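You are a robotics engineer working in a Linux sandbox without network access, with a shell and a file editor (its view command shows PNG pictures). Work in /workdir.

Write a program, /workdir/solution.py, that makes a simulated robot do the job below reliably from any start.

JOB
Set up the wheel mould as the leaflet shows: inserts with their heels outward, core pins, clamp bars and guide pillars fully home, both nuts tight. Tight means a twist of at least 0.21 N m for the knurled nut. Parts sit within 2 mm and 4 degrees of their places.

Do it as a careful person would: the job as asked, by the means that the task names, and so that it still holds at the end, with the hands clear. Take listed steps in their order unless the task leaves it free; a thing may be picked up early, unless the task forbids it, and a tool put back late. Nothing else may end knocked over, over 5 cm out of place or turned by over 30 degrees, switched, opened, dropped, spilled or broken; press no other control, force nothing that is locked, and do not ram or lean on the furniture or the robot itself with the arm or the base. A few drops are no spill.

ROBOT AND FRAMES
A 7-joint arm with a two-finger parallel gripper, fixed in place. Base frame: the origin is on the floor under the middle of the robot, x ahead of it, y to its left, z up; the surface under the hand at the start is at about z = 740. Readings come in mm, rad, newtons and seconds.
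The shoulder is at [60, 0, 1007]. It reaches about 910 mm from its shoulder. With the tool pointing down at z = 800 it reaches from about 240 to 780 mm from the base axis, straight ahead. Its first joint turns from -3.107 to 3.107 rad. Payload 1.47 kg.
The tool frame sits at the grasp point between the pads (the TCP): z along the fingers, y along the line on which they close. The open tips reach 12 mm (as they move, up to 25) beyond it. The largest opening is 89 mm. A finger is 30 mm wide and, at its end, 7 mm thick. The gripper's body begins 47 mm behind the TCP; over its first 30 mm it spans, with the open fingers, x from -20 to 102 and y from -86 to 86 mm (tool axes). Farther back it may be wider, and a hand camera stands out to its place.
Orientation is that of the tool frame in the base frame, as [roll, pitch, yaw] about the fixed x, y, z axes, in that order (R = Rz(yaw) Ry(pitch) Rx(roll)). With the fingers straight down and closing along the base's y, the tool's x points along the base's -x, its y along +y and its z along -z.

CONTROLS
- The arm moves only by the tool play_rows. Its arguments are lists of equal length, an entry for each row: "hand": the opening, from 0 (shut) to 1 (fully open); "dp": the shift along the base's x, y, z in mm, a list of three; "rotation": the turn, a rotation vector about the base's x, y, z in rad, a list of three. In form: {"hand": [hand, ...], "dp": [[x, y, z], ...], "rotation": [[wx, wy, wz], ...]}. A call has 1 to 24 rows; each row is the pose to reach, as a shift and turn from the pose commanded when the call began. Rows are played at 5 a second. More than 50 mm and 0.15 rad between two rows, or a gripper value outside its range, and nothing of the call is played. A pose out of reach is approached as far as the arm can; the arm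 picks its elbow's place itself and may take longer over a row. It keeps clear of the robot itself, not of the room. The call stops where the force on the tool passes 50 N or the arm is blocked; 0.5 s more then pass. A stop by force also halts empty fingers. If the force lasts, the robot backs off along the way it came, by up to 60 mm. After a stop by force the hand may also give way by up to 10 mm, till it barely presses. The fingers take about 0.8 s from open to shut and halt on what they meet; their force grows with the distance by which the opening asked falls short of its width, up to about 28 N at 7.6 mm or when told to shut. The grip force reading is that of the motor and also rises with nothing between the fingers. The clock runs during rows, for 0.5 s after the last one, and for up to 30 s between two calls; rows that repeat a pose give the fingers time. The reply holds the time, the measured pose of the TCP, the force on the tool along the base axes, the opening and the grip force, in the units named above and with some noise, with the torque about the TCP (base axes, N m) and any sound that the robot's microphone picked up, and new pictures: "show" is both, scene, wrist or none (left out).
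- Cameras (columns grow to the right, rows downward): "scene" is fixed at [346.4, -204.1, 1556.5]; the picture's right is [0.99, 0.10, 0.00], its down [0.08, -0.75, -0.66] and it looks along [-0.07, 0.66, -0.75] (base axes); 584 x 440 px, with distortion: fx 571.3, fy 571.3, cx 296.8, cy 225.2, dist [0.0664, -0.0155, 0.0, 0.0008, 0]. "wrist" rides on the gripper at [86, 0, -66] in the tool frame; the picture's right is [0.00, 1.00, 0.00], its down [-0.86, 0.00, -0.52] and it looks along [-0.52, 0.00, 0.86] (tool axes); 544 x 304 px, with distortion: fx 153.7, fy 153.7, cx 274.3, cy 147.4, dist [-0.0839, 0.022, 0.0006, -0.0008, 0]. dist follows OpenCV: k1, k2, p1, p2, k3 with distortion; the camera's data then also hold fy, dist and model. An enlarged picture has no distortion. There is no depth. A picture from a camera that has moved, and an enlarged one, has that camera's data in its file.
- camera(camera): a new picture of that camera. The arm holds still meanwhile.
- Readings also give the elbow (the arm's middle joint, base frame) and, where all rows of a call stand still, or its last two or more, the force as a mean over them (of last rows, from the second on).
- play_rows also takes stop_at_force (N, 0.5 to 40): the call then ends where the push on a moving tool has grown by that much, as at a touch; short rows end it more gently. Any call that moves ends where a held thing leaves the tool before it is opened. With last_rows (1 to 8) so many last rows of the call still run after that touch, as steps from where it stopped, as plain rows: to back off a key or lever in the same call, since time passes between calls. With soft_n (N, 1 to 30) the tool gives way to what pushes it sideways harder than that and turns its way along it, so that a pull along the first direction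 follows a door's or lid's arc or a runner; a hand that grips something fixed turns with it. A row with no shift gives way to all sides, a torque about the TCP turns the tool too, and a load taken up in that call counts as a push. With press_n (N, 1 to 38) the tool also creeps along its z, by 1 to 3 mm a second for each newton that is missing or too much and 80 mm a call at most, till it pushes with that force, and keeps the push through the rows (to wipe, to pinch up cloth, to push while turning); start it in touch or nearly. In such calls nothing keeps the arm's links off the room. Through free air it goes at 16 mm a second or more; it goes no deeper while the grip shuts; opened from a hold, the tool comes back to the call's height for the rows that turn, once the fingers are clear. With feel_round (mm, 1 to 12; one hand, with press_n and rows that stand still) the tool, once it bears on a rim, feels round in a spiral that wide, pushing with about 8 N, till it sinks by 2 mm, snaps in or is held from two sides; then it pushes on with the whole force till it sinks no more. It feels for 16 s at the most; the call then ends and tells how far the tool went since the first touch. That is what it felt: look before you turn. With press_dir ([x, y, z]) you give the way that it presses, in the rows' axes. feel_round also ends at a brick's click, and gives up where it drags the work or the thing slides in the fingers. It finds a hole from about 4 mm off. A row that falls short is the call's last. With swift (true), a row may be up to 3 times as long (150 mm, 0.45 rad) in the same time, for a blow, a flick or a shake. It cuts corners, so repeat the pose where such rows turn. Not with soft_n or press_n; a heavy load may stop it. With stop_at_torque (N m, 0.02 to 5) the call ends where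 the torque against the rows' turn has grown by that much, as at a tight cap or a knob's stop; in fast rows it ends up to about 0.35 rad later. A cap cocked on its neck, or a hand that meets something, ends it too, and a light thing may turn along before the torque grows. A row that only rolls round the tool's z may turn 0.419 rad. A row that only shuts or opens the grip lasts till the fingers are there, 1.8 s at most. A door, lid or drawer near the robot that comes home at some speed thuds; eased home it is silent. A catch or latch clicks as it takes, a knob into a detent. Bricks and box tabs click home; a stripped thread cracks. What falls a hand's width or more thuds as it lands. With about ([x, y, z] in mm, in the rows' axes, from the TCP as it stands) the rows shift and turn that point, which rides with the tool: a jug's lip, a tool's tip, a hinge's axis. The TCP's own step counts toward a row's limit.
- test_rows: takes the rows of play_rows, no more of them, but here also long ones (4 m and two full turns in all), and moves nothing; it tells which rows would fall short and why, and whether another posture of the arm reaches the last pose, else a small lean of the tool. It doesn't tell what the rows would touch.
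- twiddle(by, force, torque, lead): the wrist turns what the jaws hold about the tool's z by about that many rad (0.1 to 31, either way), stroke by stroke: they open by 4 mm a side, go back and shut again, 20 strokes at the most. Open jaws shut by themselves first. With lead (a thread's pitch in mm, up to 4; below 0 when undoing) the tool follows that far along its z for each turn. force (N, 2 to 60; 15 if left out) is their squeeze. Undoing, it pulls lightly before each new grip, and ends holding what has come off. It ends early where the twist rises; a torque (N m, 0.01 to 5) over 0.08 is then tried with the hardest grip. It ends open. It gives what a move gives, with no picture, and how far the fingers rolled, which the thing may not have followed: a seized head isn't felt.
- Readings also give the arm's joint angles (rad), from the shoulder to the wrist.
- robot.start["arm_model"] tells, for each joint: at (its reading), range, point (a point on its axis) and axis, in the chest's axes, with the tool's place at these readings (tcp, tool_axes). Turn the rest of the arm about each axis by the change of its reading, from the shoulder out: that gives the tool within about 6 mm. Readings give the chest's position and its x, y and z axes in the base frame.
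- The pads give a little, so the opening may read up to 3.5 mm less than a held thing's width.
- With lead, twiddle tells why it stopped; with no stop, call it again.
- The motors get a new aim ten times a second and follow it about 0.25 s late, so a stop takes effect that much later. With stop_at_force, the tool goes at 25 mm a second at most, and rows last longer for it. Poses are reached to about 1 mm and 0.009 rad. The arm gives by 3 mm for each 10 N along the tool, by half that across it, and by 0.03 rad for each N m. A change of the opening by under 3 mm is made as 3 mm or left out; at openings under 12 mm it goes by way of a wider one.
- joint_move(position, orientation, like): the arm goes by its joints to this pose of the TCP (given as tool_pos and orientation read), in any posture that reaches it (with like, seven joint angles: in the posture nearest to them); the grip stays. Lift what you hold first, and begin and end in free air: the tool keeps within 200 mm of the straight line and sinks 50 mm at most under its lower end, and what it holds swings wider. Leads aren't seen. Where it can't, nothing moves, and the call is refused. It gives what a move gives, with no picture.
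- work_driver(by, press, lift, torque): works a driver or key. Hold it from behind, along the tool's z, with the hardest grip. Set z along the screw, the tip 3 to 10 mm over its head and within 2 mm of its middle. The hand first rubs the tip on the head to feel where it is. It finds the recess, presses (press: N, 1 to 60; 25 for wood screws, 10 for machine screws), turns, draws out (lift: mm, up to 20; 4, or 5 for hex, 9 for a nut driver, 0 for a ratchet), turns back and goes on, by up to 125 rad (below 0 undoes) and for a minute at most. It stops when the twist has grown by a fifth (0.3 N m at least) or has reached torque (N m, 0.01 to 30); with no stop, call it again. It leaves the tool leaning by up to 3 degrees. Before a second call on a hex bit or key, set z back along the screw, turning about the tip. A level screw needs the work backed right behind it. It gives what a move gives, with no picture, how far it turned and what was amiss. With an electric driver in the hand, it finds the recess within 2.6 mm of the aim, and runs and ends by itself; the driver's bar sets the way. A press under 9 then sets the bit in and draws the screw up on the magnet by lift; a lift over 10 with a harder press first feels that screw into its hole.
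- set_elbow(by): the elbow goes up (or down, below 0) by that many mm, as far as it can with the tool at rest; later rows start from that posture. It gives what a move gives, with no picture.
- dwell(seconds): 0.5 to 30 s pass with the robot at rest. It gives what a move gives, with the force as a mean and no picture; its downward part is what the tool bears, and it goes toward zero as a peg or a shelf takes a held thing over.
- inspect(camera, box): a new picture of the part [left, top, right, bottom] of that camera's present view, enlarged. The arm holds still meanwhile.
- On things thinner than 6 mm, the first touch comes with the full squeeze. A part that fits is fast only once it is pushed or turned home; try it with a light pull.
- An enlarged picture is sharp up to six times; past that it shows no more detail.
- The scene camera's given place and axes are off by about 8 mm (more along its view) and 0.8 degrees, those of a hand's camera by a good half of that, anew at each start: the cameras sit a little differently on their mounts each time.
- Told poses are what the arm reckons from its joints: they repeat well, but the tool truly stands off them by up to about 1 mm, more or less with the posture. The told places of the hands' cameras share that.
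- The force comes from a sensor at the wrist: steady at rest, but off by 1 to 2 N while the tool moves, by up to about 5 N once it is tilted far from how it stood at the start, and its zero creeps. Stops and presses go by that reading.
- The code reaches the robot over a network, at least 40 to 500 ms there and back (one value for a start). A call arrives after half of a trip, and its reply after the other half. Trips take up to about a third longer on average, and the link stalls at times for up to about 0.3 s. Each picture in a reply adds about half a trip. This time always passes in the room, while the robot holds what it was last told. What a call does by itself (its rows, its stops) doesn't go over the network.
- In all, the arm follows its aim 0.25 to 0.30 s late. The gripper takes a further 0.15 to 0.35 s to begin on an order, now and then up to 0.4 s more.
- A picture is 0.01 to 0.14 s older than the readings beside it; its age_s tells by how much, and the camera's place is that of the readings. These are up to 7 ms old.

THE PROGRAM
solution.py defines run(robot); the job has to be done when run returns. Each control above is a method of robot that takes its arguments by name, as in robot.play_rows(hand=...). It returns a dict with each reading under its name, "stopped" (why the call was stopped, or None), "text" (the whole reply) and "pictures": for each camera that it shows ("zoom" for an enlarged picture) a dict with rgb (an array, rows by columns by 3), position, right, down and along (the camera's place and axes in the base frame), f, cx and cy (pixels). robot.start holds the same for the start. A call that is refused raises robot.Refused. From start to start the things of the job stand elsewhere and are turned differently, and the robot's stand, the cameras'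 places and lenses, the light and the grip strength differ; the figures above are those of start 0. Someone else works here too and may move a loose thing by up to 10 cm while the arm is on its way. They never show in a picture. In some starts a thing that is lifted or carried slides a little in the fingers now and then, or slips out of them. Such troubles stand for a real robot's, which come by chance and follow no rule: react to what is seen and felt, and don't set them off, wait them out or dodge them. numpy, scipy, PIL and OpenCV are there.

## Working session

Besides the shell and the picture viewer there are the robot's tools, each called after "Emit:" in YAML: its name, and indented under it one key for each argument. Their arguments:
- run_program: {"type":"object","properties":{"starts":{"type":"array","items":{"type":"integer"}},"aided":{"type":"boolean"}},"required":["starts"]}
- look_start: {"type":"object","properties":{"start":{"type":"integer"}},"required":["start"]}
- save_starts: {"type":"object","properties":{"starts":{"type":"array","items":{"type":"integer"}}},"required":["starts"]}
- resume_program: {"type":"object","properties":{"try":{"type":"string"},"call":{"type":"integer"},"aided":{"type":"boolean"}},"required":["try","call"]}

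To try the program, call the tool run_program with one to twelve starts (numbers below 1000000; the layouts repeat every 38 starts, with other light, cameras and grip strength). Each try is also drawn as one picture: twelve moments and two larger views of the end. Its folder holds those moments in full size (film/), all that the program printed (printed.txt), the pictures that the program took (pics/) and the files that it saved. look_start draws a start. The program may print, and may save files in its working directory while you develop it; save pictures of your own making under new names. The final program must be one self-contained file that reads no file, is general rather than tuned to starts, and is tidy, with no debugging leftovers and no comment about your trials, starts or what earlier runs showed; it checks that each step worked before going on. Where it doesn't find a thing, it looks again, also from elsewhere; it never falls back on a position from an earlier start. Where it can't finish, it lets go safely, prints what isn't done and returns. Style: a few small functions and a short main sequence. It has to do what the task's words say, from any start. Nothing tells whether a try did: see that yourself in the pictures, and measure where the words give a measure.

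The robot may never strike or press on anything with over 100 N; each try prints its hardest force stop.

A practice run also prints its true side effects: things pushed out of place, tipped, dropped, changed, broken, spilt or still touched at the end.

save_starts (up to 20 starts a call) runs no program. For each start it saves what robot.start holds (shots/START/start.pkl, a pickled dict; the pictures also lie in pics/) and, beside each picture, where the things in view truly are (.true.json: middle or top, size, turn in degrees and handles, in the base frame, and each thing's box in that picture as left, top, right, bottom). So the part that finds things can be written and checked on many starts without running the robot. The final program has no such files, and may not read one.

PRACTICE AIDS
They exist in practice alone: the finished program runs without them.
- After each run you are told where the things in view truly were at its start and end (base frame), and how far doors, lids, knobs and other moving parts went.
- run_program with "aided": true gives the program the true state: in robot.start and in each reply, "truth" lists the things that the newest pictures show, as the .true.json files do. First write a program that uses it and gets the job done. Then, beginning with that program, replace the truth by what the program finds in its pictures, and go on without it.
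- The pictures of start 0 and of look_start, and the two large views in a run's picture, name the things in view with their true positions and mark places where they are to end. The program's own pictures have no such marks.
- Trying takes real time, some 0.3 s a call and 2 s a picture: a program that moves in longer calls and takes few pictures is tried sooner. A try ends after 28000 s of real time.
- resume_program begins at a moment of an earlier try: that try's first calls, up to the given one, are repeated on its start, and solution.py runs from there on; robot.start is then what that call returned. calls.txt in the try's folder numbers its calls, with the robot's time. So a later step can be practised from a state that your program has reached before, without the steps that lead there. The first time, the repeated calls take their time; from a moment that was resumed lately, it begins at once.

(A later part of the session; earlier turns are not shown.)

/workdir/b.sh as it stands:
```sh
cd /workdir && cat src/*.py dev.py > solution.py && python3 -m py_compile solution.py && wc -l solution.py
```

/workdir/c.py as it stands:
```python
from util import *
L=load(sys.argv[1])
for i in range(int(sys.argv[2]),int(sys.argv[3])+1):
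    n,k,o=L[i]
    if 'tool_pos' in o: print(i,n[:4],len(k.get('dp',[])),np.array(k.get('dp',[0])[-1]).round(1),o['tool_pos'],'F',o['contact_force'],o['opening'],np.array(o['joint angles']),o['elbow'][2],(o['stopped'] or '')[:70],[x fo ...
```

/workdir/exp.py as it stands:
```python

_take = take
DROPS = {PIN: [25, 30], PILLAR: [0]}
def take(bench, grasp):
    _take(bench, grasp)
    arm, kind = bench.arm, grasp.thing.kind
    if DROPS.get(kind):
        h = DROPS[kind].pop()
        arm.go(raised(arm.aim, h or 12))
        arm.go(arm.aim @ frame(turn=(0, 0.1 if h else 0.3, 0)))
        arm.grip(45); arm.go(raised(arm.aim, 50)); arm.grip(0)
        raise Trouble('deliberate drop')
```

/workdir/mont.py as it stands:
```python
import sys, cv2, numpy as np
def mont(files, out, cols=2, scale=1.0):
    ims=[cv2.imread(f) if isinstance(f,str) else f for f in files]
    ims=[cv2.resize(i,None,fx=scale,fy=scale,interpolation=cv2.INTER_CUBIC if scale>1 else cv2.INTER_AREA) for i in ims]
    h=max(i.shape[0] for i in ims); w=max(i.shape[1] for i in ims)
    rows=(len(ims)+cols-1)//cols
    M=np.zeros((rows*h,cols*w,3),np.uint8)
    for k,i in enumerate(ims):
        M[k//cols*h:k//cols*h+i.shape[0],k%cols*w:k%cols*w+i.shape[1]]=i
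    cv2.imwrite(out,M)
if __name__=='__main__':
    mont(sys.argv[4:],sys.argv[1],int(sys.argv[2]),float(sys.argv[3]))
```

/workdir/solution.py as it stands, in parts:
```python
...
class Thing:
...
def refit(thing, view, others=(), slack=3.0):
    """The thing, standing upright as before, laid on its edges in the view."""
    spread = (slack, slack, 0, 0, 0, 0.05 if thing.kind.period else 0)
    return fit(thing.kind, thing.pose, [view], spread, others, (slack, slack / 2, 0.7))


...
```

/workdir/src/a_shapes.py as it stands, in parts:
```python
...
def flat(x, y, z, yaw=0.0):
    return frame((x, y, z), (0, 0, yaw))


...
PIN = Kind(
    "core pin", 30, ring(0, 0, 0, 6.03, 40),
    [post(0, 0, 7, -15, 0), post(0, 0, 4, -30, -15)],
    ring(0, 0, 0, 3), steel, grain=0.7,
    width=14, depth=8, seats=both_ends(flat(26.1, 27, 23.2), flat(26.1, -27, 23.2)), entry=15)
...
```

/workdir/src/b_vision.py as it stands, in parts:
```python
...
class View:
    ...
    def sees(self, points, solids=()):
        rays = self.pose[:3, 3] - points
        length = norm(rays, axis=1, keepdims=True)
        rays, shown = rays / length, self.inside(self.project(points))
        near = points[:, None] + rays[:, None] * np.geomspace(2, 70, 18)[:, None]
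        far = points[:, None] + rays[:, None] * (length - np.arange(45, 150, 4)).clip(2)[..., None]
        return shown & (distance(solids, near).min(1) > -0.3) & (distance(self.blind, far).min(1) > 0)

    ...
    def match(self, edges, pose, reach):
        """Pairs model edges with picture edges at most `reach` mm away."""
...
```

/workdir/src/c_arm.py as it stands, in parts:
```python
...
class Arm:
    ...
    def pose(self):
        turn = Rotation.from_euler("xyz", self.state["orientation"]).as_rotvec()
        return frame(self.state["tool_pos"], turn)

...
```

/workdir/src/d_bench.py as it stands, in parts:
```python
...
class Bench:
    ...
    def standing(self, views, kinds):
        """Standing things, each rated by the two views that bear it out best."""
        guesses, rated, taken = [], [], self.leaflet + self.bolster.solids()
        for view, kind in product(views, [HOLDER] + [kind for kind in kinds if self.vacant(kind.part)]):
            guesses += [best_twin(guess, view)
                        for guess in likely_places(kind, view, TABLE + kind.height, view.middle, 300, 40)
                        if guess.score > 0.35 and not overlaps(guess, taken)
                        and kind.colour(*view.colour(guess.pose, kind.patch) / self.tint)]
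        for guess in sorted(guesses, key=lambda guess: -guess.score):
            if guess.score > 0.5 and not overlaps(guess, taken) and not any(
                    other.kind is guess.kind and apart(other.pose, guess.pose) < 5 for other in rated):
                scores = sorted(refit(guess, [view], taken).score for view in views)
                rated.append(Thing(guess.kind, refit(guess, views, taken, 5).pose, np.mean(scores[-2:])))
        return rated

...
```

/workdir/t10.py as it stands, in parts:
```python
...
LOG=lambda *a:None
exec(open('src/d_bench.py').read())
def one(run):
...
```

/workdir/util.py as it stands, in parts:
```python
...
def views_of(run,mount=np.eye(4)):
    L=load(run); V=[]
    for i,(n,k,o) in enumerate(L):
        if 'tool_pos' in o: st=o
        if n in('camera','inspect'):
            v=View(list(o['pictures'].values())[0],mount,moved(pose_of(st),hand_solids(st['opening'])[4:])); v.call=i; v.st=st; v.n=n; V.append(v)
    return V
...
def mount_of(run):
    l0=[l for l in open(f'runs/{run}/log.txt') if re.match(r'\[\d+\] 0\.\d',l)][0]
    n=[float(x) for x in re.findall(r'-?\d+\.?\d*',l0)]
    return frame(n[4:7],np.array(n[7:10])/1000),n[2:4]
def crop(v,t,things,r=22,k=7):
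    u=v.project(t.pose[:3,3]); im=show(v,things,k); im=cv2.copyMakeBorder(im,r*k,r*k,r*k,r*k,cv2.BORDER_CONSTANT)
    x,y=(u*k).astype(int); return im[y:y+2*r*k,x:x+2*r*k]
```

```bash
cd /workdir && python3 - <<'EOF'
p='src/d_bench.py'; s=open(p).read()
a='''                rated.append(Thing(guess.kind, refit(guess, views, taken, 5).pose, np.mean(scores[-2:])))
'''
b='''                joint = refit(guess, views, taken, 5)
                rated.append(Thing(guess.kind, joint.pose, (joint.score + np.mean(scores[-2:])) / 2))
'''
assert a in s
s=s.replace(a,b).replace('each rated by the two views that bear it out best.','each rated by all views together and by the two that bear it out best.')
open(p,'w').write(s)
EOF
sh b.sh && cat exp.py >> solution.py; ls runs; df -h /workdir | tail -1
```

```text
1304 solution.py
001_start0
003_start0
004_start0
005_start0
006_start1
006_start13
006_start17
006_start3
006_start4
006_start5
006_start7
006_start8
007_start0
007_start3
008_start0
008_start3
009_start3
010_start3
011_start0
011_start1
011_start2
011_start4
011_start5
011_start8
012_start0
013_start10
013_start11
013_start12
013_start13
013_start14
013_start15
013_start16
013_start17
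013_start18
013_start6
013_start7
013_start9
014_start15
014_start2
015_start12
015_start16
015_start17
015_start18
016_start12
016_start16
016_start17
016_start18
/dev/vda        252G  3.5G   78G   5% /
```

Emit:
run_program:
  starts: [17,18,3,7,9,14]

```text
start 17: the program ran to its end; ended at 1587 s after 767 calls; force stops 0; side effects: none; picture: runs/017_start17/film.png
truly, at the start (base frame, mm): cavity insert middle [19.0, 628.0, 753.0], turned -61.0 degrees; core pin middle [291.0, 722.0, 755.0], turned 61.0 degrees; cavity insert middle [206.0, 707.0, 753.0], turned 67.0 degrees; core pin middle [375.0, 397.0, 755.0], turned -35.0 degrees; cavity insert middle [97.0, 491.0, 753.0], turned -27.0 degrees; core pin middle [321.0, 435.0, 755.0], turned -121.0 degrees; cavity insert middle [160.0, 798.0, 753.0], turned 63.0 degrees; core pin middle [406.0, 382.0, 755.0], turned -126.0 degrees; clamp bar middle [159.0, 581.0, 746.0], turned 134.0 degrees; guide pillar middle [190.0, 553.0, 775.0], turned -29.0 degrees; clamp bar middle [268.0, 380.0, 746.0], turned 157.0 degrees; guide pillar middle [55.0, 703.0, 775.0], turned -34.0 degrees; knurled nut middle [535.0, 377.0, 747.0], turned -55.0 degrees; knurled nut middle [482.0, 342.0, 747.0], turned -89.0 degrees; mould bolster middle [323.0, 564.0, 767.0], turned -45.0 degrees; core pin holder middle [491.0, 442.0, 750.0], turned -45.0 degrees
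truly, at the end (base frame, mm): cavity insert middle [319.0, 519.0, 767.0], turned -45.0 degrees; core pin middle [318.0, 596.0, 775.0], turned 17.0 degrees; cavity insert middle [278.0, 560.0, 767.0], turned 135.0 degrees; core pin middle [280.0, 558.0, 775.0], turned -34.0 degrees; cavity insert middle [358.0, 557.0, 767.0], turned -45.0 degrees; core pin middle [356.0, 560.0, 775.0], turned -54.0 degrees; cavity insert middle [316.0, 598.0, 767.0], turned 135.0 degrees; core pin middle [317.0, 521.0, 775.0], turned -48.0 degrees; clamp bar middle [358.0, 518.0, 774.0], turned -45.0 degrees; guide pillar middle [409.0, 530.0, 779.0], turned -34.0 degrees; clamp bar middle [278.0, 599.0, 774.0], turned 135.0 degrees; guide pillar middle [227.0, 588.0, 779.0], turned -109.0 degrees; knurled nut middle [276.0, 601.0, 787.0], turned -6.0 degrees; knurled nut middle [360.0, 516.0, 787.0], turned -38.0 degrees; mould bolster middle [323.0, 564.0, 767.0], turned -45.0 degrees; core pin holder middle [491.0, 442.0, 750.0], turned -45.0 degrees
The wheel mould is set up.
real 1032 calls 768

start 18: the program ran to its end; ended at 789 s after 355 calls; force stops 0; side effects: none; picture: runs/017_start18/film.png
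truly, at the start (base frame, mm): cavity insert middle [226.0, 763.0, 753.0], turned 52.0 degrees; core pin middle [465.0, 296.0, 755.0], turned 118.0 degrees; cavity insert middle [201.0, 560.0, 753.0], turned 17.0 degrees; core pin middle [427.0, 172.0, 755.0], turned -73.0 degrees; cavity insert middle [225.0, 391.0, 753.0], turned -89.0 degrees; core pin middle [393.0, 305.0, 755.0], turned 81.0 degrees; cavity insert middle [99.0, 464.0, 753.0], turned 19.0 degrees; core pin middle [327.0, 273.0, 755.0], turned 128.0 degrees; clamp bar middle [145.0, 636.0, 746.0], turned -50.0 degrees; guide pillar middle [162.0, 408.0, 775.0], turned -7.0 degrees; clamp bar middle [258.0, 326.0, 746.0], turned 121.0 degrees; guide pillar middle [139.0, 571.0, 775.0], turned -50.0 degrees; knurled nut middle [497.0, 221.0, 747.0], turned 66.0 degrees; knurled nut middle [438.0, 240.0, 747.0], turned 83.0 degrees; mould bolster middle [359.0, 458.0, 767.0], turned -45.0 degrees
truly, at the end (base frame, mm): cavity insert middle [253.0, 761.0, 761.0], turned 129.0 degrees; core pin middle [465.0, 296.0, 755.0], turned 118.0 degrees; cavity insert middle [314.0, 454.0, 767.0], turned 135.0 degrees; core pin middle [427.0, 172.0, 755.0], turned -73.0 degrees; cavity insert middle [355.0, 413.0, 767.0], turned -45.0 degrees; core pin middle [393.0, 305.0, 755.0], turned 81.0 degrees; cavity insert middle [352.0, 492.0, 767.0], turned 135.0 degrees; core pin middle [327.0, 273.0, 755.0], turned 128.0 degrees; clamp bar middle [145.0, 636.0, 746.0], turned -50.0 degrees; guide pillar middle [162.0, 408.0, 775.0], turned -7.0 degrees; clamp bar middle [258.0, 326.0, 746.0], turned 121.0 degrees; guide pillar middle [139.0, 571.0, 775.0], turned -50.0 degrees; knurled nut middle [497.0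, 221.0, 747.0], turned 66.0 degrees; knurled nut middle [438.0, 240.0, 747.0], turned 83.0 degrees; mould bolster middle [359.0, 458.0, 767.0], turned -45.0 degrees; mould leaflet middle [568.0, 562.0, 873.0], turned -37.0 degrees
Stopped, as no insert is to be seen. Not fitted: 1 x insert, 4 x core pin, 2 x clamp bar, 2 x knurled nut, 2 x guide pillar
real 687 calls 356

start 3: the program ran to its end; ended at 1392 s after 616 calls; force stops 0; side effects: none; picture: runs/017_start3/film.png
truly, at the start (base frame, mm): cavity insert middle [315.0, 377.0, 753.0], turned 75.0 degrees; core pin middle [427.0, -176.0, 755.0], turned 177.0 degrees; cavity insert middle [436.0, 224.0, 753.0], turned 39.0 degrees; core pin middle [599.0, 178.0, 755.0], turned 43.0 degrees; cavity insert middle [556.0, 299.0, 753.0], turned -13.0 degrees; core pin middle [361.0, -45.0, 755.0], turned -179.0 degrees; cavity insert middle [297.0, 231.0, 753.0], turned 34.0 degrees; core pin middle [607.0, -73.0, 755.0], turned -116.0 degrees; clamp bar middle [333.0, -124.0, 746.0], turned 72.0 degrees; guide pillar middle [263.0, 172.0, 775.0], turned -88.0 degrees; clamp bar middle [318.0, 100.0, 746.0], turned -118.0 degrees; guide pillar middle [411.0, 298.0, 775.0], turned -89.0 degrees; knurled nut middle [373.0, 16.0, 747.0], turned 145.0 degrees; knurled nut middle [418.0, -101.0, 747.0], turned 79.0 degrees; mould bolster middle [478.0, 70.0, 767.0], turned -90.0 degrees; core pin holder middle [510.0, -135.0, 750.0], turned -90.0 degrees
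truly, at the end (base frame, mm): cavity insert middle [497.0, 99.0, 767.0], turned 90.0 degrees; core pin middle [497.0, 44.0, 775.0], turned -92.0 degrees; cavity insert middle [443.0, 41.0, 767.0], turned -90.0 degrees; core pin middle [443.0, 96.0, 775.0], turned -109.0 degrees; cavity insert middle [497.0, 41.0, 767.0], turned -90.0 degrees; core pin middle [497.0, 96.0, 775.0], turned 150.0 degrees; cavity insert middle [443.0, 99.0, 767.0], turned 90.0 degrees; core pin middle [443.0, 44.0, 775.0], turned 3.0 degrees; clamp bar middle [470.0, 127.0, 774.0], turned 90.0 degrees; guide pillar middle [426.0, 155.0, 779.0], turned -58.0 degrees; clamp bar middle [470.0, 13.0, 774.0], turned -90.0 degrees; guide pillar middle [514.0, -15.0, 779.0], turned -158.0 degrees; knurled nut middle [470.0, 10.0, 787.0], turned -180.0 degrees; knurled nut middle [470.0, 130.0, 787.0], turned 146.0 degrees; mould bolster middle [478.0, 70.0, 767.0], turned -90.0 degrees; core pin holder middle [510.0, -135.0, 750.0], turned -90.0 degrees
The wheel mould is set up.
real 896 calls 617

start 7: the program ran to its end; ended at 1101 s after 513 calls; force stops 0; side effects: md core3 on the floor; picture: runs/017_start7/film.png
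truly, at the start (base frame, mm): cavity insert middle [374.0, 556.0, 753.0], turned 56.0 degrees; core pin middle [568.0, 130.0, 755.0], turned 127.0 degrees; cavity insert middle [298.0, 437.0, 753.0], turned -154.0 degrees; core pin middle [673.0, 222.0, 755.0], turned 99.0 degrees; cavity insert middle [389.0, 385.0, 753.0], turned -138.0 degrees; core pin middle [767.0, 101.0, 755.0], turned -140.0 degrees; cavity insert middle [232.0, 373.0, 753.0], turned 56.0 degrees; core pin middle [696.0, 60.0, 755.0], turned -106.0 degrees; clamp bar middle [286.0, 262.0, 746.0], turned 28.0 degrees; guide pillar middle [360.0, 177.0, 775.0], turned -77.0 degrees; clamp bar middle [529.0, 85.0, 746.0], turned 17.0 degrees; guide pillar middle [298.0, 329.0, 775.0], turned -35.0 degrees; knurled nut middle [470.0, 143.0, 747.0], turned 34.0 degrees; knurled nut middle [399.0, 250.0, 747.0], turned 96.0 degrees
truly, at the end (base frame, mm): cavity insert middle [532.0, 236.0, 767.0], turned -45.0 degrees; core pin middle [531.0, 313.0, 775.0], turned -8.0 degrees; cavity insert middle [529.0, 315.0, 767.0], turned 135.0 degrees; core pin middle [493.0, 275.0, 775.0], turned 146.0 degrees; cavity insert middle [491.0, 277.0, 767.0], turned 135.0 degrees; core pin middle [530.0, 238.0, 775.0], turned 175.0 degrees; cavity insert middle [570.0, 275.0, 767.0], turned -45.0 degrees; clamp bar middle [286.0, 262.0, 746.0], turned 28.0 degrees; guide pillar middle [360.0, 177.0, 775.0], turned -77.0 degrees; clamp bar middle [529.0, 85.0, 746.0], turned 17.0 degrees; guide pillar middle [298.0, 329.0, 775.0], turned -35.0 degrees; knurled nut middle [470.0, 143.0, 747.0], turned 34.0 degrees; knurled nut middle [399.0, 250.0, 747.0], turned 96.0 degrees; shipping label middle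 [226.0, 658.0, 815.0], turned -45.0 degrees; label feeder middle [245.0, 676.0, 777.0], turned -45.0 degrees; red tape gun middle [87.0, 560.0, 769.0], turned -25.0 degrees
Stopped, as the core pin is not where it was. Not fitted: 1 x core pin, 2 x clamp bar, 2 x knurled nut, 2 x guide pillar
real 760 calls 514

start 9: the program ran to its end; ended at 1520 s after 608 calls; force stops 0; side effects: none; picture: runs/017_start9/film.png
truly, at the start (base frame, mm): cavity insert middle [148.0, 707.0, 753.0], turned -55.0 degrees; core pin middle [430.0, 221.0, 755.0], turned -164.0 degrees; cavity insert middle [-16.0, 485.0, 753.0], turned 118.0 degrees; core pin middle [408.0, 377.0, 755.0], turned -28.0 degrees; cavity insert middle [47.0, 606.0, 753.0], turned 0.0 degrees; core pin middle [332.0, 563.0, 755.0], turned 114.0 degrees; cavity insert middle [211.0, 627.0, 753.0], turned 169.0 degrees; core pin middle [170.0, 397.0, 755.0], turned 108.0 degrees; clamp bar middle [132.0, 335.0, 746.0], turned -128.0 degrees; guide pillar middle [32.0, 444.0, 775.0], turned -68.0 degrees; clamp bar middle [293.0, 200.0, 746.0], turned 100.0 degrees; guide pillar middle [91.0, 535.0, 775.0], turned -46.0 degrees; knurled nut middle [340.0, 288.0, 747.0], turned 33.0 degrees; knurled nut middle [384.0, 262.0, 747.0], turned 53.0 degrees; core pin holder middle [456.0, 336.0, 750.0], turned -45.0 degrees; mould bolster middle [288.0, 458.0, 767.0], turned -45.0 degrees
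truly, at the end (base frame, mm): cavity insert middle [282.0, 492.0, 767.0], turned 135.0 degrees; core pin middle [246.0, 452.0, 775.0], turned -171.0 degrees; cavity insert middle [243.0, 454.0, 767.0], turned 135.0 degrees; core pin middle [282.0, 416.0, 775.0], turned 47.0 degrees; cavity insert middle [323.0, 451.0, 767.0], turned -45.0 degrees; core pin middle [284.0, 490.0, 775.0], turned 39.0 degrees; cavity insert middle [284.0, 413.0, 767.0], turned -45.0 degrees; core pin middle [321.0, 453.0, 775.0], turned -41.0 degrees; clamp bar middle [323.0, 412.0, 774.0], turned -45.0 degrees; guide pillar middle [374.0, 424.0, 779.0], turned -53.0 degrees; clamp bar middle [242.0, 493.0, 774.0], turned 135.0 degrees; guide pillar middle [192.0, 481.0, 779.0], turned -119.0 degrees; knurled nut middle [325.0, 410.0, 787.0], turned -37.0 degrees; knurled nut middle [240.0, 495.0, 787.0], turned 43.0 degrees; mould bolster middle [288.0, 458.0, 767.0], turned -45.0 degrees; core pin holder middle [456.0, 336.0, 750.0], turned -45.0 degrees
The wheel mould is set up.
real 956 calls 609

start 14: the program ran to its end; ended at 1771 s after 775 calls; force stops 0; side effects: none; picture: runs/017_start14/film.png
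truly, at the start (base frame, mm): cavity insert middle [151.0, 645.0, 753.0], turned -90.0 degrees; core pin middle [349.0, 348.0, 755.0], turned -52.0 degrees; cavity insert middle [88.0, 592.0, 753.0], turned -168.0 degrees; core pin middle [628.0, 434.0, 755.0], turned 179.0 degrees; cavity insert middle [303.0, 681.0, 753.0], turned -140.0 degrees; core pin middle [176.0, 491.0, 755.0], turned 55.0 degrees; cavity insert middle [525.0, 569.0, 753.0], turned -31.0 degrees; core pin middle [310.0, 327.0, 755.0], turned 78.0 degrees; clamp bar middle [249.0, 659.0, 746.0], turned -131.0 degrees; guide pillar middle [218.0, 549.0, 775.0], turned -68.0 degrees; clamp bar middle [430.0, 269.0, 746.0], turned 50.0 degrees; guide pillar middle [177.0, 572.0, 775.0], turned -47.0 degrees; knurled nut middle [280.0, 447.0, 747.0], turned 132.0 degrees; knurled nut middle [511.0, 279.0, 747.0], turned -144.0 degrees
truly, at the end (base frame, mm): cavity insert middle [390.0, 449.0, 767.0], turned -45.0 degrees; core pin middle [352.0, 488.0, 775.0], turned 20.0 degrees; cavity insert middle [429.0, 487.0, 767.0], turned -45.0 degrees; core pin middle [427.0, 489.0, 775.0], turned -105.0 degrees; cavity insert middle [387.0, 528.0, 767.0], turned 135.0 degrees; core pin middle [388.0, 451.0, 775.0], turned -70.0 degrees; cavity insert middle [349.0, 490.0, 767.0], turned 135.0 degrees; core pin middle [390.0, 526.0, 775.0], turned 33.0 degrees; clamp bar middle [348.0, 528.0, 774.0], turned 135.0 degrees; guide pillar middle [480.0, 459.0, 779.0], turned -7.0 degrees; clamp bar middle [429.0, 447.0, 774.0], turned -45.0 degrees; guide pillar middle [298.0, 517.0, 779.0], turned -2.0 degrees; knurled nut middle [346.0, 530.0, 787.0], turned 62.0 degrees; knurled nut middle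 [431.0, 446.0, 787.0], turned -95.0 degrees; mould bolster middle [394.0, 493.0, 767.0], turned -45.0 degrees; core pin holder middle [562.0, 371.0, 750.0], turned -45.0 degrees
The wheel mould is set up.
real 1070 calls 776
```

```bash
cd /workdir && for s in 18; do echo == $s; grep -E "GRASP|TROUB|survey|aside|set |sight|joint_move|hand|SOUND" runs/017_start$s/log.txt | sed -n '14,40p' | cut -c1-150; done;  echo == 7; grep -E "GRASP|TROUB|survey|aside|set |sight|joint_move|SOUND" runs/017_start7/log.txt | sed -n '14,60p' | cut -c1-150; for s in 17 3 9 14; do echo == $s; grep -E "GRASP (fal|upt)|TROUB|SOUND" runs/017_start$s/log.txt | cut -c1-110; done
```

```text
== 18
[101] sight 0.93 [-0.05 -0.69] -0.01
[107] hand insert 0.91 [-0.52 -0.33  0.4 ] [ 0.01 -0.16 -0.19] 35.9
[111] hand insert 0.93 [-0.03  0.86 -0.28] [-0.02 -0.15 -0.27] 35.9
[124] sight 0.95 [ 0.97 -0.5 ] 0.0
[125] GRASP insert 8.03 False [224.39 761.18] -0.45 0.35 73.8
[131] sight 0.97 [-0.07 -0.3 ] -0.0
[134] aside [-183.82   14.56] -0.77 0.35
[136] TROUBLE the arm was stopped in row 3: the held thing left the tool 0.0
[164] survey 11 ['nut0.85', 'bar0.82', 'pin0.78', 'bar0.74']
[168] TROUBLE no insert is to be seen 42.5
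[193] survey 11 ['pin0.84', 'nut0.84', 'nut0.78', 'bar0.75']
[197] TROUBLE no insert is to be seen 42.9
[216] survey 11 ['lar0.80', 'bar0.80', 'pin0.78', 'bar0.77']
[220] TROUBLE no insert is to be seen 42.1
[247] survey 11 ['nut0.84', 'bar0.83', 'pin0.82', 'bar0.77']
[252] TROUBLE no insert is to be seen 42.9
[272] survey 11 ['pin0.84', 'pin0.83', 'nut0.79', 'bar0.75']
[276] TROUBLE no insert is to be seen 42.5
[295] survey 11 ['nut0.84', 'pin0.84', 'bar0.81', 'bar0.77']
[299] TROUBLE no insert is to be seen 42.9
[322] survey 11 ['lar0.83', 'bar0.80', 'bar0.79', 'pin0.77']
[327] TROUBLE no insert is to be seen 43.3
[350] survey 11 ['nut0.85', 'pin0.84', 'nut0.79', 'bar0.77']
[354] TROUBLE no insert is to be seen 42.5
== 7
[167] sight 1.0 [-0.32  0.2 ] 0.0
[168] GRASP core pin 18.0 True [569.58 131.32] 0.01 0.0 12.01
[172] sight 1.0 [-0.52  0.02] 0.0
[180] TROUBLE deliberate drop 0.0
[205] survey 11 ['nut0.84', 'bar0.84', 'lar0.80', 'lar0.78']
[209] sight 1.0 [-0.59 -0.74] 0.0
[210] GRASP core pin 17.95 True [697.16  61.46] -0.1 0.0 27.82
[214] sight 1.0 [-0.58  0.34] 0.0
[222] TROUBLE deliberate drop 0.0
[244] survey 11 ['nut0.83', 'lar0.79', 'nut0.77', 'pin0.60']
[248] sight 0.97 [-0.36 -0.58] 0.0
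[249] GRASP core pin 17.78 True [674.39 223.78] 0.44 0.0 12.36
[253] sight 1.0 [-0.4   0.15] 0.0
[275] sight 0.92 [-0.07 -0.67] -0.04
[276] GRASP fallen core pin 9.87 False [592.91 143.1 ] 0.25 0.0 11.02
[282] aside [-262.    -76.53] -0.01 0.0
[287] set True -0.4
[293] sight 0.84 [-4.65  1.23] -0.01
[294] GRASP fallen core pin 17.99 False [286.24 408.8 ] -0.03 0.61 49.35
[300] aside [-261.66   -5.82] -1.06 0.96
[306] set True 11.96
[306] TROUBLE the fallen core pin does not meet the bench where it should 13.9
[306] aside [-262.    -76.53] -1.1 0.96
[312] set True 0.93
[335] survey 10 ['nut0.85', 'lar0.84', 'nut0.83', 'pin0.67']
[339] sight 1.0 [-0.3   0.12] 0.0
[340] TROUBLE a core pin has been moved 20.5
[362] survey 10 ['bar0.82', 'lar0.81', 'lar0.79', 'pin0.71']
[367] sight 1.0 [-0.22  0.37] 0.0
[368] GRASP core pin 18.0 True [290.43 406.63] -0.01 0.0 31.26
[374] sight 1.0 [-0.67 -0.11] 0.0
[397] sight 0.8 [-0.75 -0.49] 0.0
[398] GRASP core pin 8.94 False [769.06 102.8 ] 0.12 0.2 24.42
[402] sight 0.9 [-0.46  0.23] 0.0
[405] aside [176.61 -64.09] 0.07 0.2
[411] set True 0.28
[417] sight 0.97 [ 0.7  -0.58] 0.0
[418] GRASP core pin 17.97 True [611.74 107.28] 0.07 0.0 45.15
[422] sight 1.0 [-0.46  0.27] 0.0
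[445] sight 0.0 [0. 0.] 0.0
[445] TROUBLE the core pin is not where it was 21.1
[465] survey 7 ['nut0.86', 'lar0.86', 'lar0.81', 'nut0.80']
[468] TROUBLE no core pin is to be seen 20.8
[487] survey 7 ['bar0.87', 'nut0.85', 'lar0.85', 'lar0.81']
[490] TROUBLE no core pin is to be seen 21.1
[509] survey 8 ['bar0.82', 'lar0.81', 'lar0.81', 'pin0.75']
[512] sight 0.0 [0. 0.] 0.0
== 17
[207] TROUBLE deliberate drop 0.0
[231] GRASP upturned core pin 17.95 False [334.25 389.25] 0.09 0.0 14.75
[251] TROUBLE the upturned core pin is not where it was 20.8
[287] TROUBLE deliberate drop 0.0
[339] GRASP fallen core pin 9.47 False [362.89 424.46] -1.72 0.61 2.33
[384] GRASP fallen core pin 9.49 False [ 64.26 621.59] -1.03 0.0 10.37
[402] GRASP fallen core pin 15.24 False [387.37 388.97] 0.16 0.61 7.32
[533] TROUBLE deliberate drop 0.0
[685] GRASP fallen guide pillar 8.96 False [187.38 528.33] 0.09 0.2 15.31
[703] GRASP fallen guide pillar 17.96 False [106.18 516.14] 0.08 0.61 48.44
[721] TROUBLE the guide pillar is not where it was 23.2
== 3
[168] TROUBLE deliberate drop 0.0
[208] TROUBLE deliberate drop 0.0
[313] GRASP fallen core pin 9.79 False [617.28 187.36] 0.41 0.0 14.73
[331] GRASP fallen core pin 17.75 False [531.28 278.31] 0.51 0.61 68.55
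[521] TROUBLE deliberate drop 0.0
[574] GRASP fallen guide pillar 17.82 False [401.35 270.43] 0.37 0.61 74.04
== 9
[190] TROUBLE deliberate drop 0.0
[228] TROUBLE deliberate drop 0.0
[333] GRASP fallen core pin 9.95 False [170.57 402.97] 0.11 0.0 18.7
[351] GRASP fallen core pin 17.44 False [253.35 281.29] 1.12 0.61 19.34
[533] TROUBLE deliberate drop 0.0
== 14
[219] TROUBLE deliberate drop 0.0
[255] TROUBLE deliberate drop 0.0
[279] GRASP upturned core pin 17.94 False [345.45 384.99] 0.11 0.0 20.98
[297] TROUBLE the upturned core pin is not where it was 20.8
[347] GRASP fallen core pin 9.31 False [451.12 342.53] 1.38 0.0 21.49
[365] GRASP fallen core pin 17.41 False [130.48 586.05] 1.17 0.61 29.43
[460] GRASP fallen core pin 7.87 False [187.29 494.98] -0.76 0.35 12.59
[478] GRASP fallen core pin 17.39 False [457.34 335.38] -1.22 0.61 17.3
[663] TROUBLE deliberate drop 0.0
[713] GRASP fallen guide pillar 9.94 False [216.76 529.38] 0.12 0.0 15.51
[731] GRASP fallen guide pillar 17.89 False [176.34 525.12] 0.22 0.61 56.79
```

```bash
cd /workdir && python3 c.py 017_start18 131 138; python3 c.py 017_start7 303 307; echo; grep -h "left the tool\|has slipped" runs/*/log.txt | grep TROUB | wc -l; grep "left the tool\|has slipped" runs/*/log.txt | grep TROUB | cut -c1-120; python3 - <<'EOF'
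import glob,re
for f in sorted(glob.glob('/workdir/runs/01[1-9]*/log.txt')):
    n=0; prev=None
    for l in open(f):
        if ' GRASP ' in l: n+=1
        m=re.match(r'\[(\d+)\] hand ([a-z ]+) ([\d.]+) \[(.*?)\] \[(.*?)\]',l)
        if m:
            d=[float(x) for x in m.group(4).split()]; r=[float(x) for x in m.group(5).split()]
            if float(m.group(3))>0.7 and (max(map(abs,d))>2 or max(map(abs,r))>2): print(f[14:-8],n,l.strip()[:110])
EOF
cat > t8.py <<'EOF'
from util import *
ims=[]
for run,p in (('017_start18',(253,761)),):
    m,_=mount_of(run); V=[v for v in views_of(run,m) if v.call>140]
    t=Thing(PIN,flat(*p,770))
    V=[v for v in V if v.sees(t.pose[None,:3,3])[0]]
    V.sort(key=lambda v:-v.f/norm(v.pose[:3,3]-t.pose[:3,3]))
    ims+=[np.hstack([crop(v,Thing(PIN,flat(*p,758)),[],r=33,k=3) for v in V[k:k+18:3]]) for k in (0,19)]
cv2.imwrite('v/a.png',np.vstack(ims))
EOF
python3 t8.py
```

```text
132 play 3 [ -0.3  -0.  -18. ] [221.6, 757.5, 799.1] F [-0.2, -0.4, -0.1] 42.9 [ 1.52  1.12 -0.25  0.93  0.07  0.8   0.49] 1088.9  []
133 play 10 [  0.1   0.1 -22. ] [222.0, 757.7, 777.0] F [-0.1, -0.1, 0.1] 42.9 [ 1.51  1.16 -0.24  0.92  0.07  0.77  0.5 ] 1078.1  []
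134 play 2 [0. 0. 0.] [222.0, 758.0, 777.5] F [-0.2, 0.1, 0.7] 35.9 [ 1.52  1.16 -0.24  0.91  0.07  0.78  0.5 ] 1077.0  []
135 play 5 [ 0.   0.  84.3] [221.8, 757.2, 861.4] F [-0.1, -0.1, -2.7] 35.9 [ 1.51  1.04 -0.24  0.88  0.05  0.92  0.48] 1111.1  []
136 play 7 [   8.5 -166.5    0. ] [226.9, 668.1, 861.4] F [-0.1, -0.7, -0.1] 0.0 [ 1.69  0.71 -0.4   1.51  0.04  0.7   0.68] 1199.1 stopped in row 3: the held thing left the tool; the commanded pose is  ['heard', 'stopped in row 3']
137 play 2 [0. 0. 0.] [227.3, 668.1, 861.4] F [0.4, -0.2, 0.2] 42.9 [ 1.69  0.71 -0.4   1.51  0.04  0.7   0.68] 1198.0  []
138 play 4 [ 0.   0.  38.6] [227.2, 668.3, 900.0] F [0.3, -0.2, 0.0] 42.9 [ 1.69  0.66 -0.41  1.47  0.03  0.78  0.67] 1210.0  []
303 play 2 [0.3 0.1 0. ] [317.8, 457.6, 854.0] F [-0.9, 0.6, -0.6] 13.9 [ 1.13  0.34  0.25  2.16 -1.37  1.04  2.36] 1266.1  []
304 play 4 [ -0.3  -0.  -54.2] [317.0, 458.0, 799.2] F [-0.8, 0.6, 0.1] 13.9 [ 1.15  0.48  0.23  2.13 -1.45  1.04  2.49] 1243.1  []
305 play 3 [  0.   -0.2 -15.7] [317.2, 457.3, 783.9] F [-0.5, 0.3, -0.8] 13.9 [ 1.15  0.52  0.22  2.12 -1.48  1.03  2.53] 1235.9  []
306 play 14 [  0.   0. -22.] [316.8, 457.1, 781.8] F [-0.3, 0.5, 1.3] 13.9 [ 1.15  0.52  0.22  2.12 -1.48  1.02  2.52] 1236.1 stopped in row 5: the force on the tool changed by as much as was aske ['stopped in row 5']
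307 play 5 [ 0.   0.  72.2] [316.7, 457.3, 853.3] F [-0.9, 0.2, -0.8] 13.9 [ 1.13  0.34  0.25  2.16 -1.37  1.04  2.37] 1266.0  []

3
runs/011_start2/log.txt:[145] TROUBLE the arm was stopped on its way: stopped in row 4: the held thing left the tool; th
runs/013_start15/log.txt:[49] TROUBLE the arm was stopped in row 4: the held thing left the tool 0.0
runs/017_start18/log.txt:[136] TROUBLE the arm was stopped in row 3: the held thing left the tool 0.0
011_start1 13 [388] hand knurled nut 0.87 [ 1.93 -0.13 -2.03] [0.03 0.24 0.02] 26.8
011_start2 3 [104] hand insert 0.95 [-1.12  0.24  2.71] [-0.97  0.77 -0.65] 36.0
011_start2 13 [343] hand clamp bar 0.91 [-0.01  0.27  2.24] [-0.38  0.4  -0.01] 25.5
011_start4 3 [106] hand insert 0.93 [-0.03  0.1   3.71] [ 0.39 -0.11  0.41] 36.0
011_start4 9 [257] hand core pin 1.0 [ 0.08  0.69 -0.17] [ 2.7   0.06 -0.01] 14.0
011_start4 11 [311] hand clamp bar 0.88 [0.39 0.52 3.04] [-0.1   0.31 -0.2 ] 25.6
011_start4 12 [338] hand knurled nut 1.0 [0.06 0.65 2.68] [0.13 0.05 0.  ] 26.4
013_start13 6 [182] hand insert 0.94 [-0.53 -0.21  5.52] [0.16 0.31 0.14] 36.0
013_start15 8 [244] hand core pin 1.0 [0.41 0.73 0.42] [ 2.5  -0.02 -0.  ] 14.0
013_start16 7 [207] hand core pin 0.95 [-0.31 -0.3  -0.38] [-2.07  0.5  -0.  ] 14.0
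013_start18 4 [128] hand insert 0.92 [-0.79 -0.15  0.86] [-0.69  2.98 -0.46] 35.9
015_start17 11 [364] hand core pin 0.95 [-0.88  0.21 -1.11] [ 0.54  3.1  -0.39] 14.0
017_start18 2 [79] hand insert 0.92 [0.42 0.03 2.58] [ 0.   -0.92 -0.14] 35.9Traceback (most recent call last):
  File "/workdir/t8.py", line 9, in <module>
    cv2.imwrite('v/a.png',np.vstack(ims))
                          ~~~~~~~~~^^^^^
    return _nx.concatenate(arrs, 0, dtype=dtype, casting=casting)
           ~~~~~~~~~~~~~~~^^^^^^^^^^^^^^^^^^^^^^^^^^^^^^^^^^^^^^^
ValueError: all the input array dimensions except for the concatenation axis must match exactly, but along dimension 1, the array at index 0 has size 1188 and the array at index 1 has size 198
```

View /workdir/v/a.png

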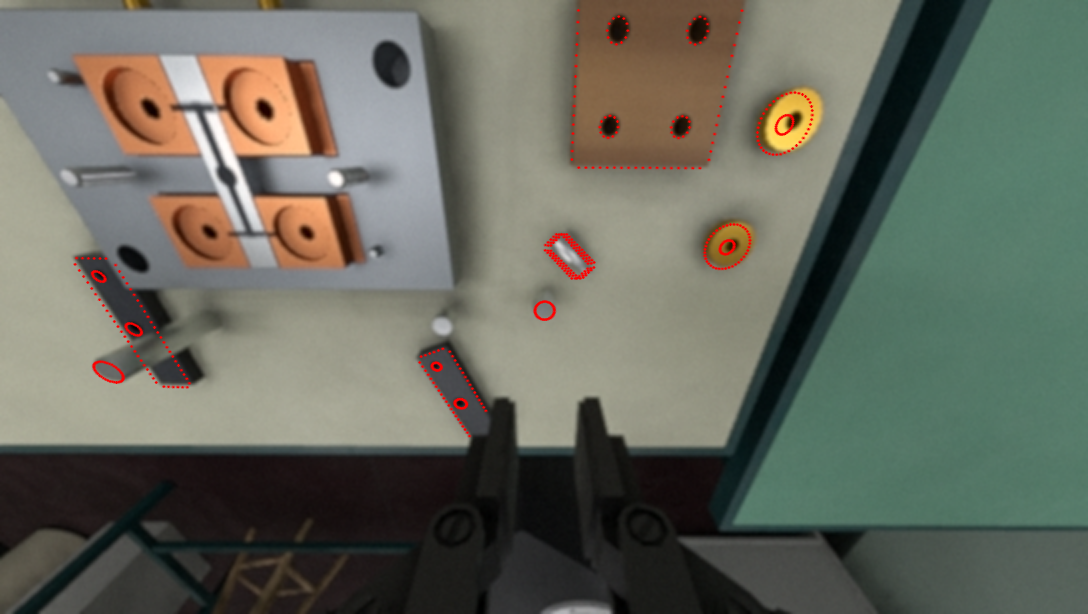

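```bash
cd /workdir && sed -i 's/V\[k:k+18:3\]\]) for k in (0,19)\]/V[k:k+6]]) for k in (0,6)]/' t8.py && python3 t8.py
```

```text
(no output)
```

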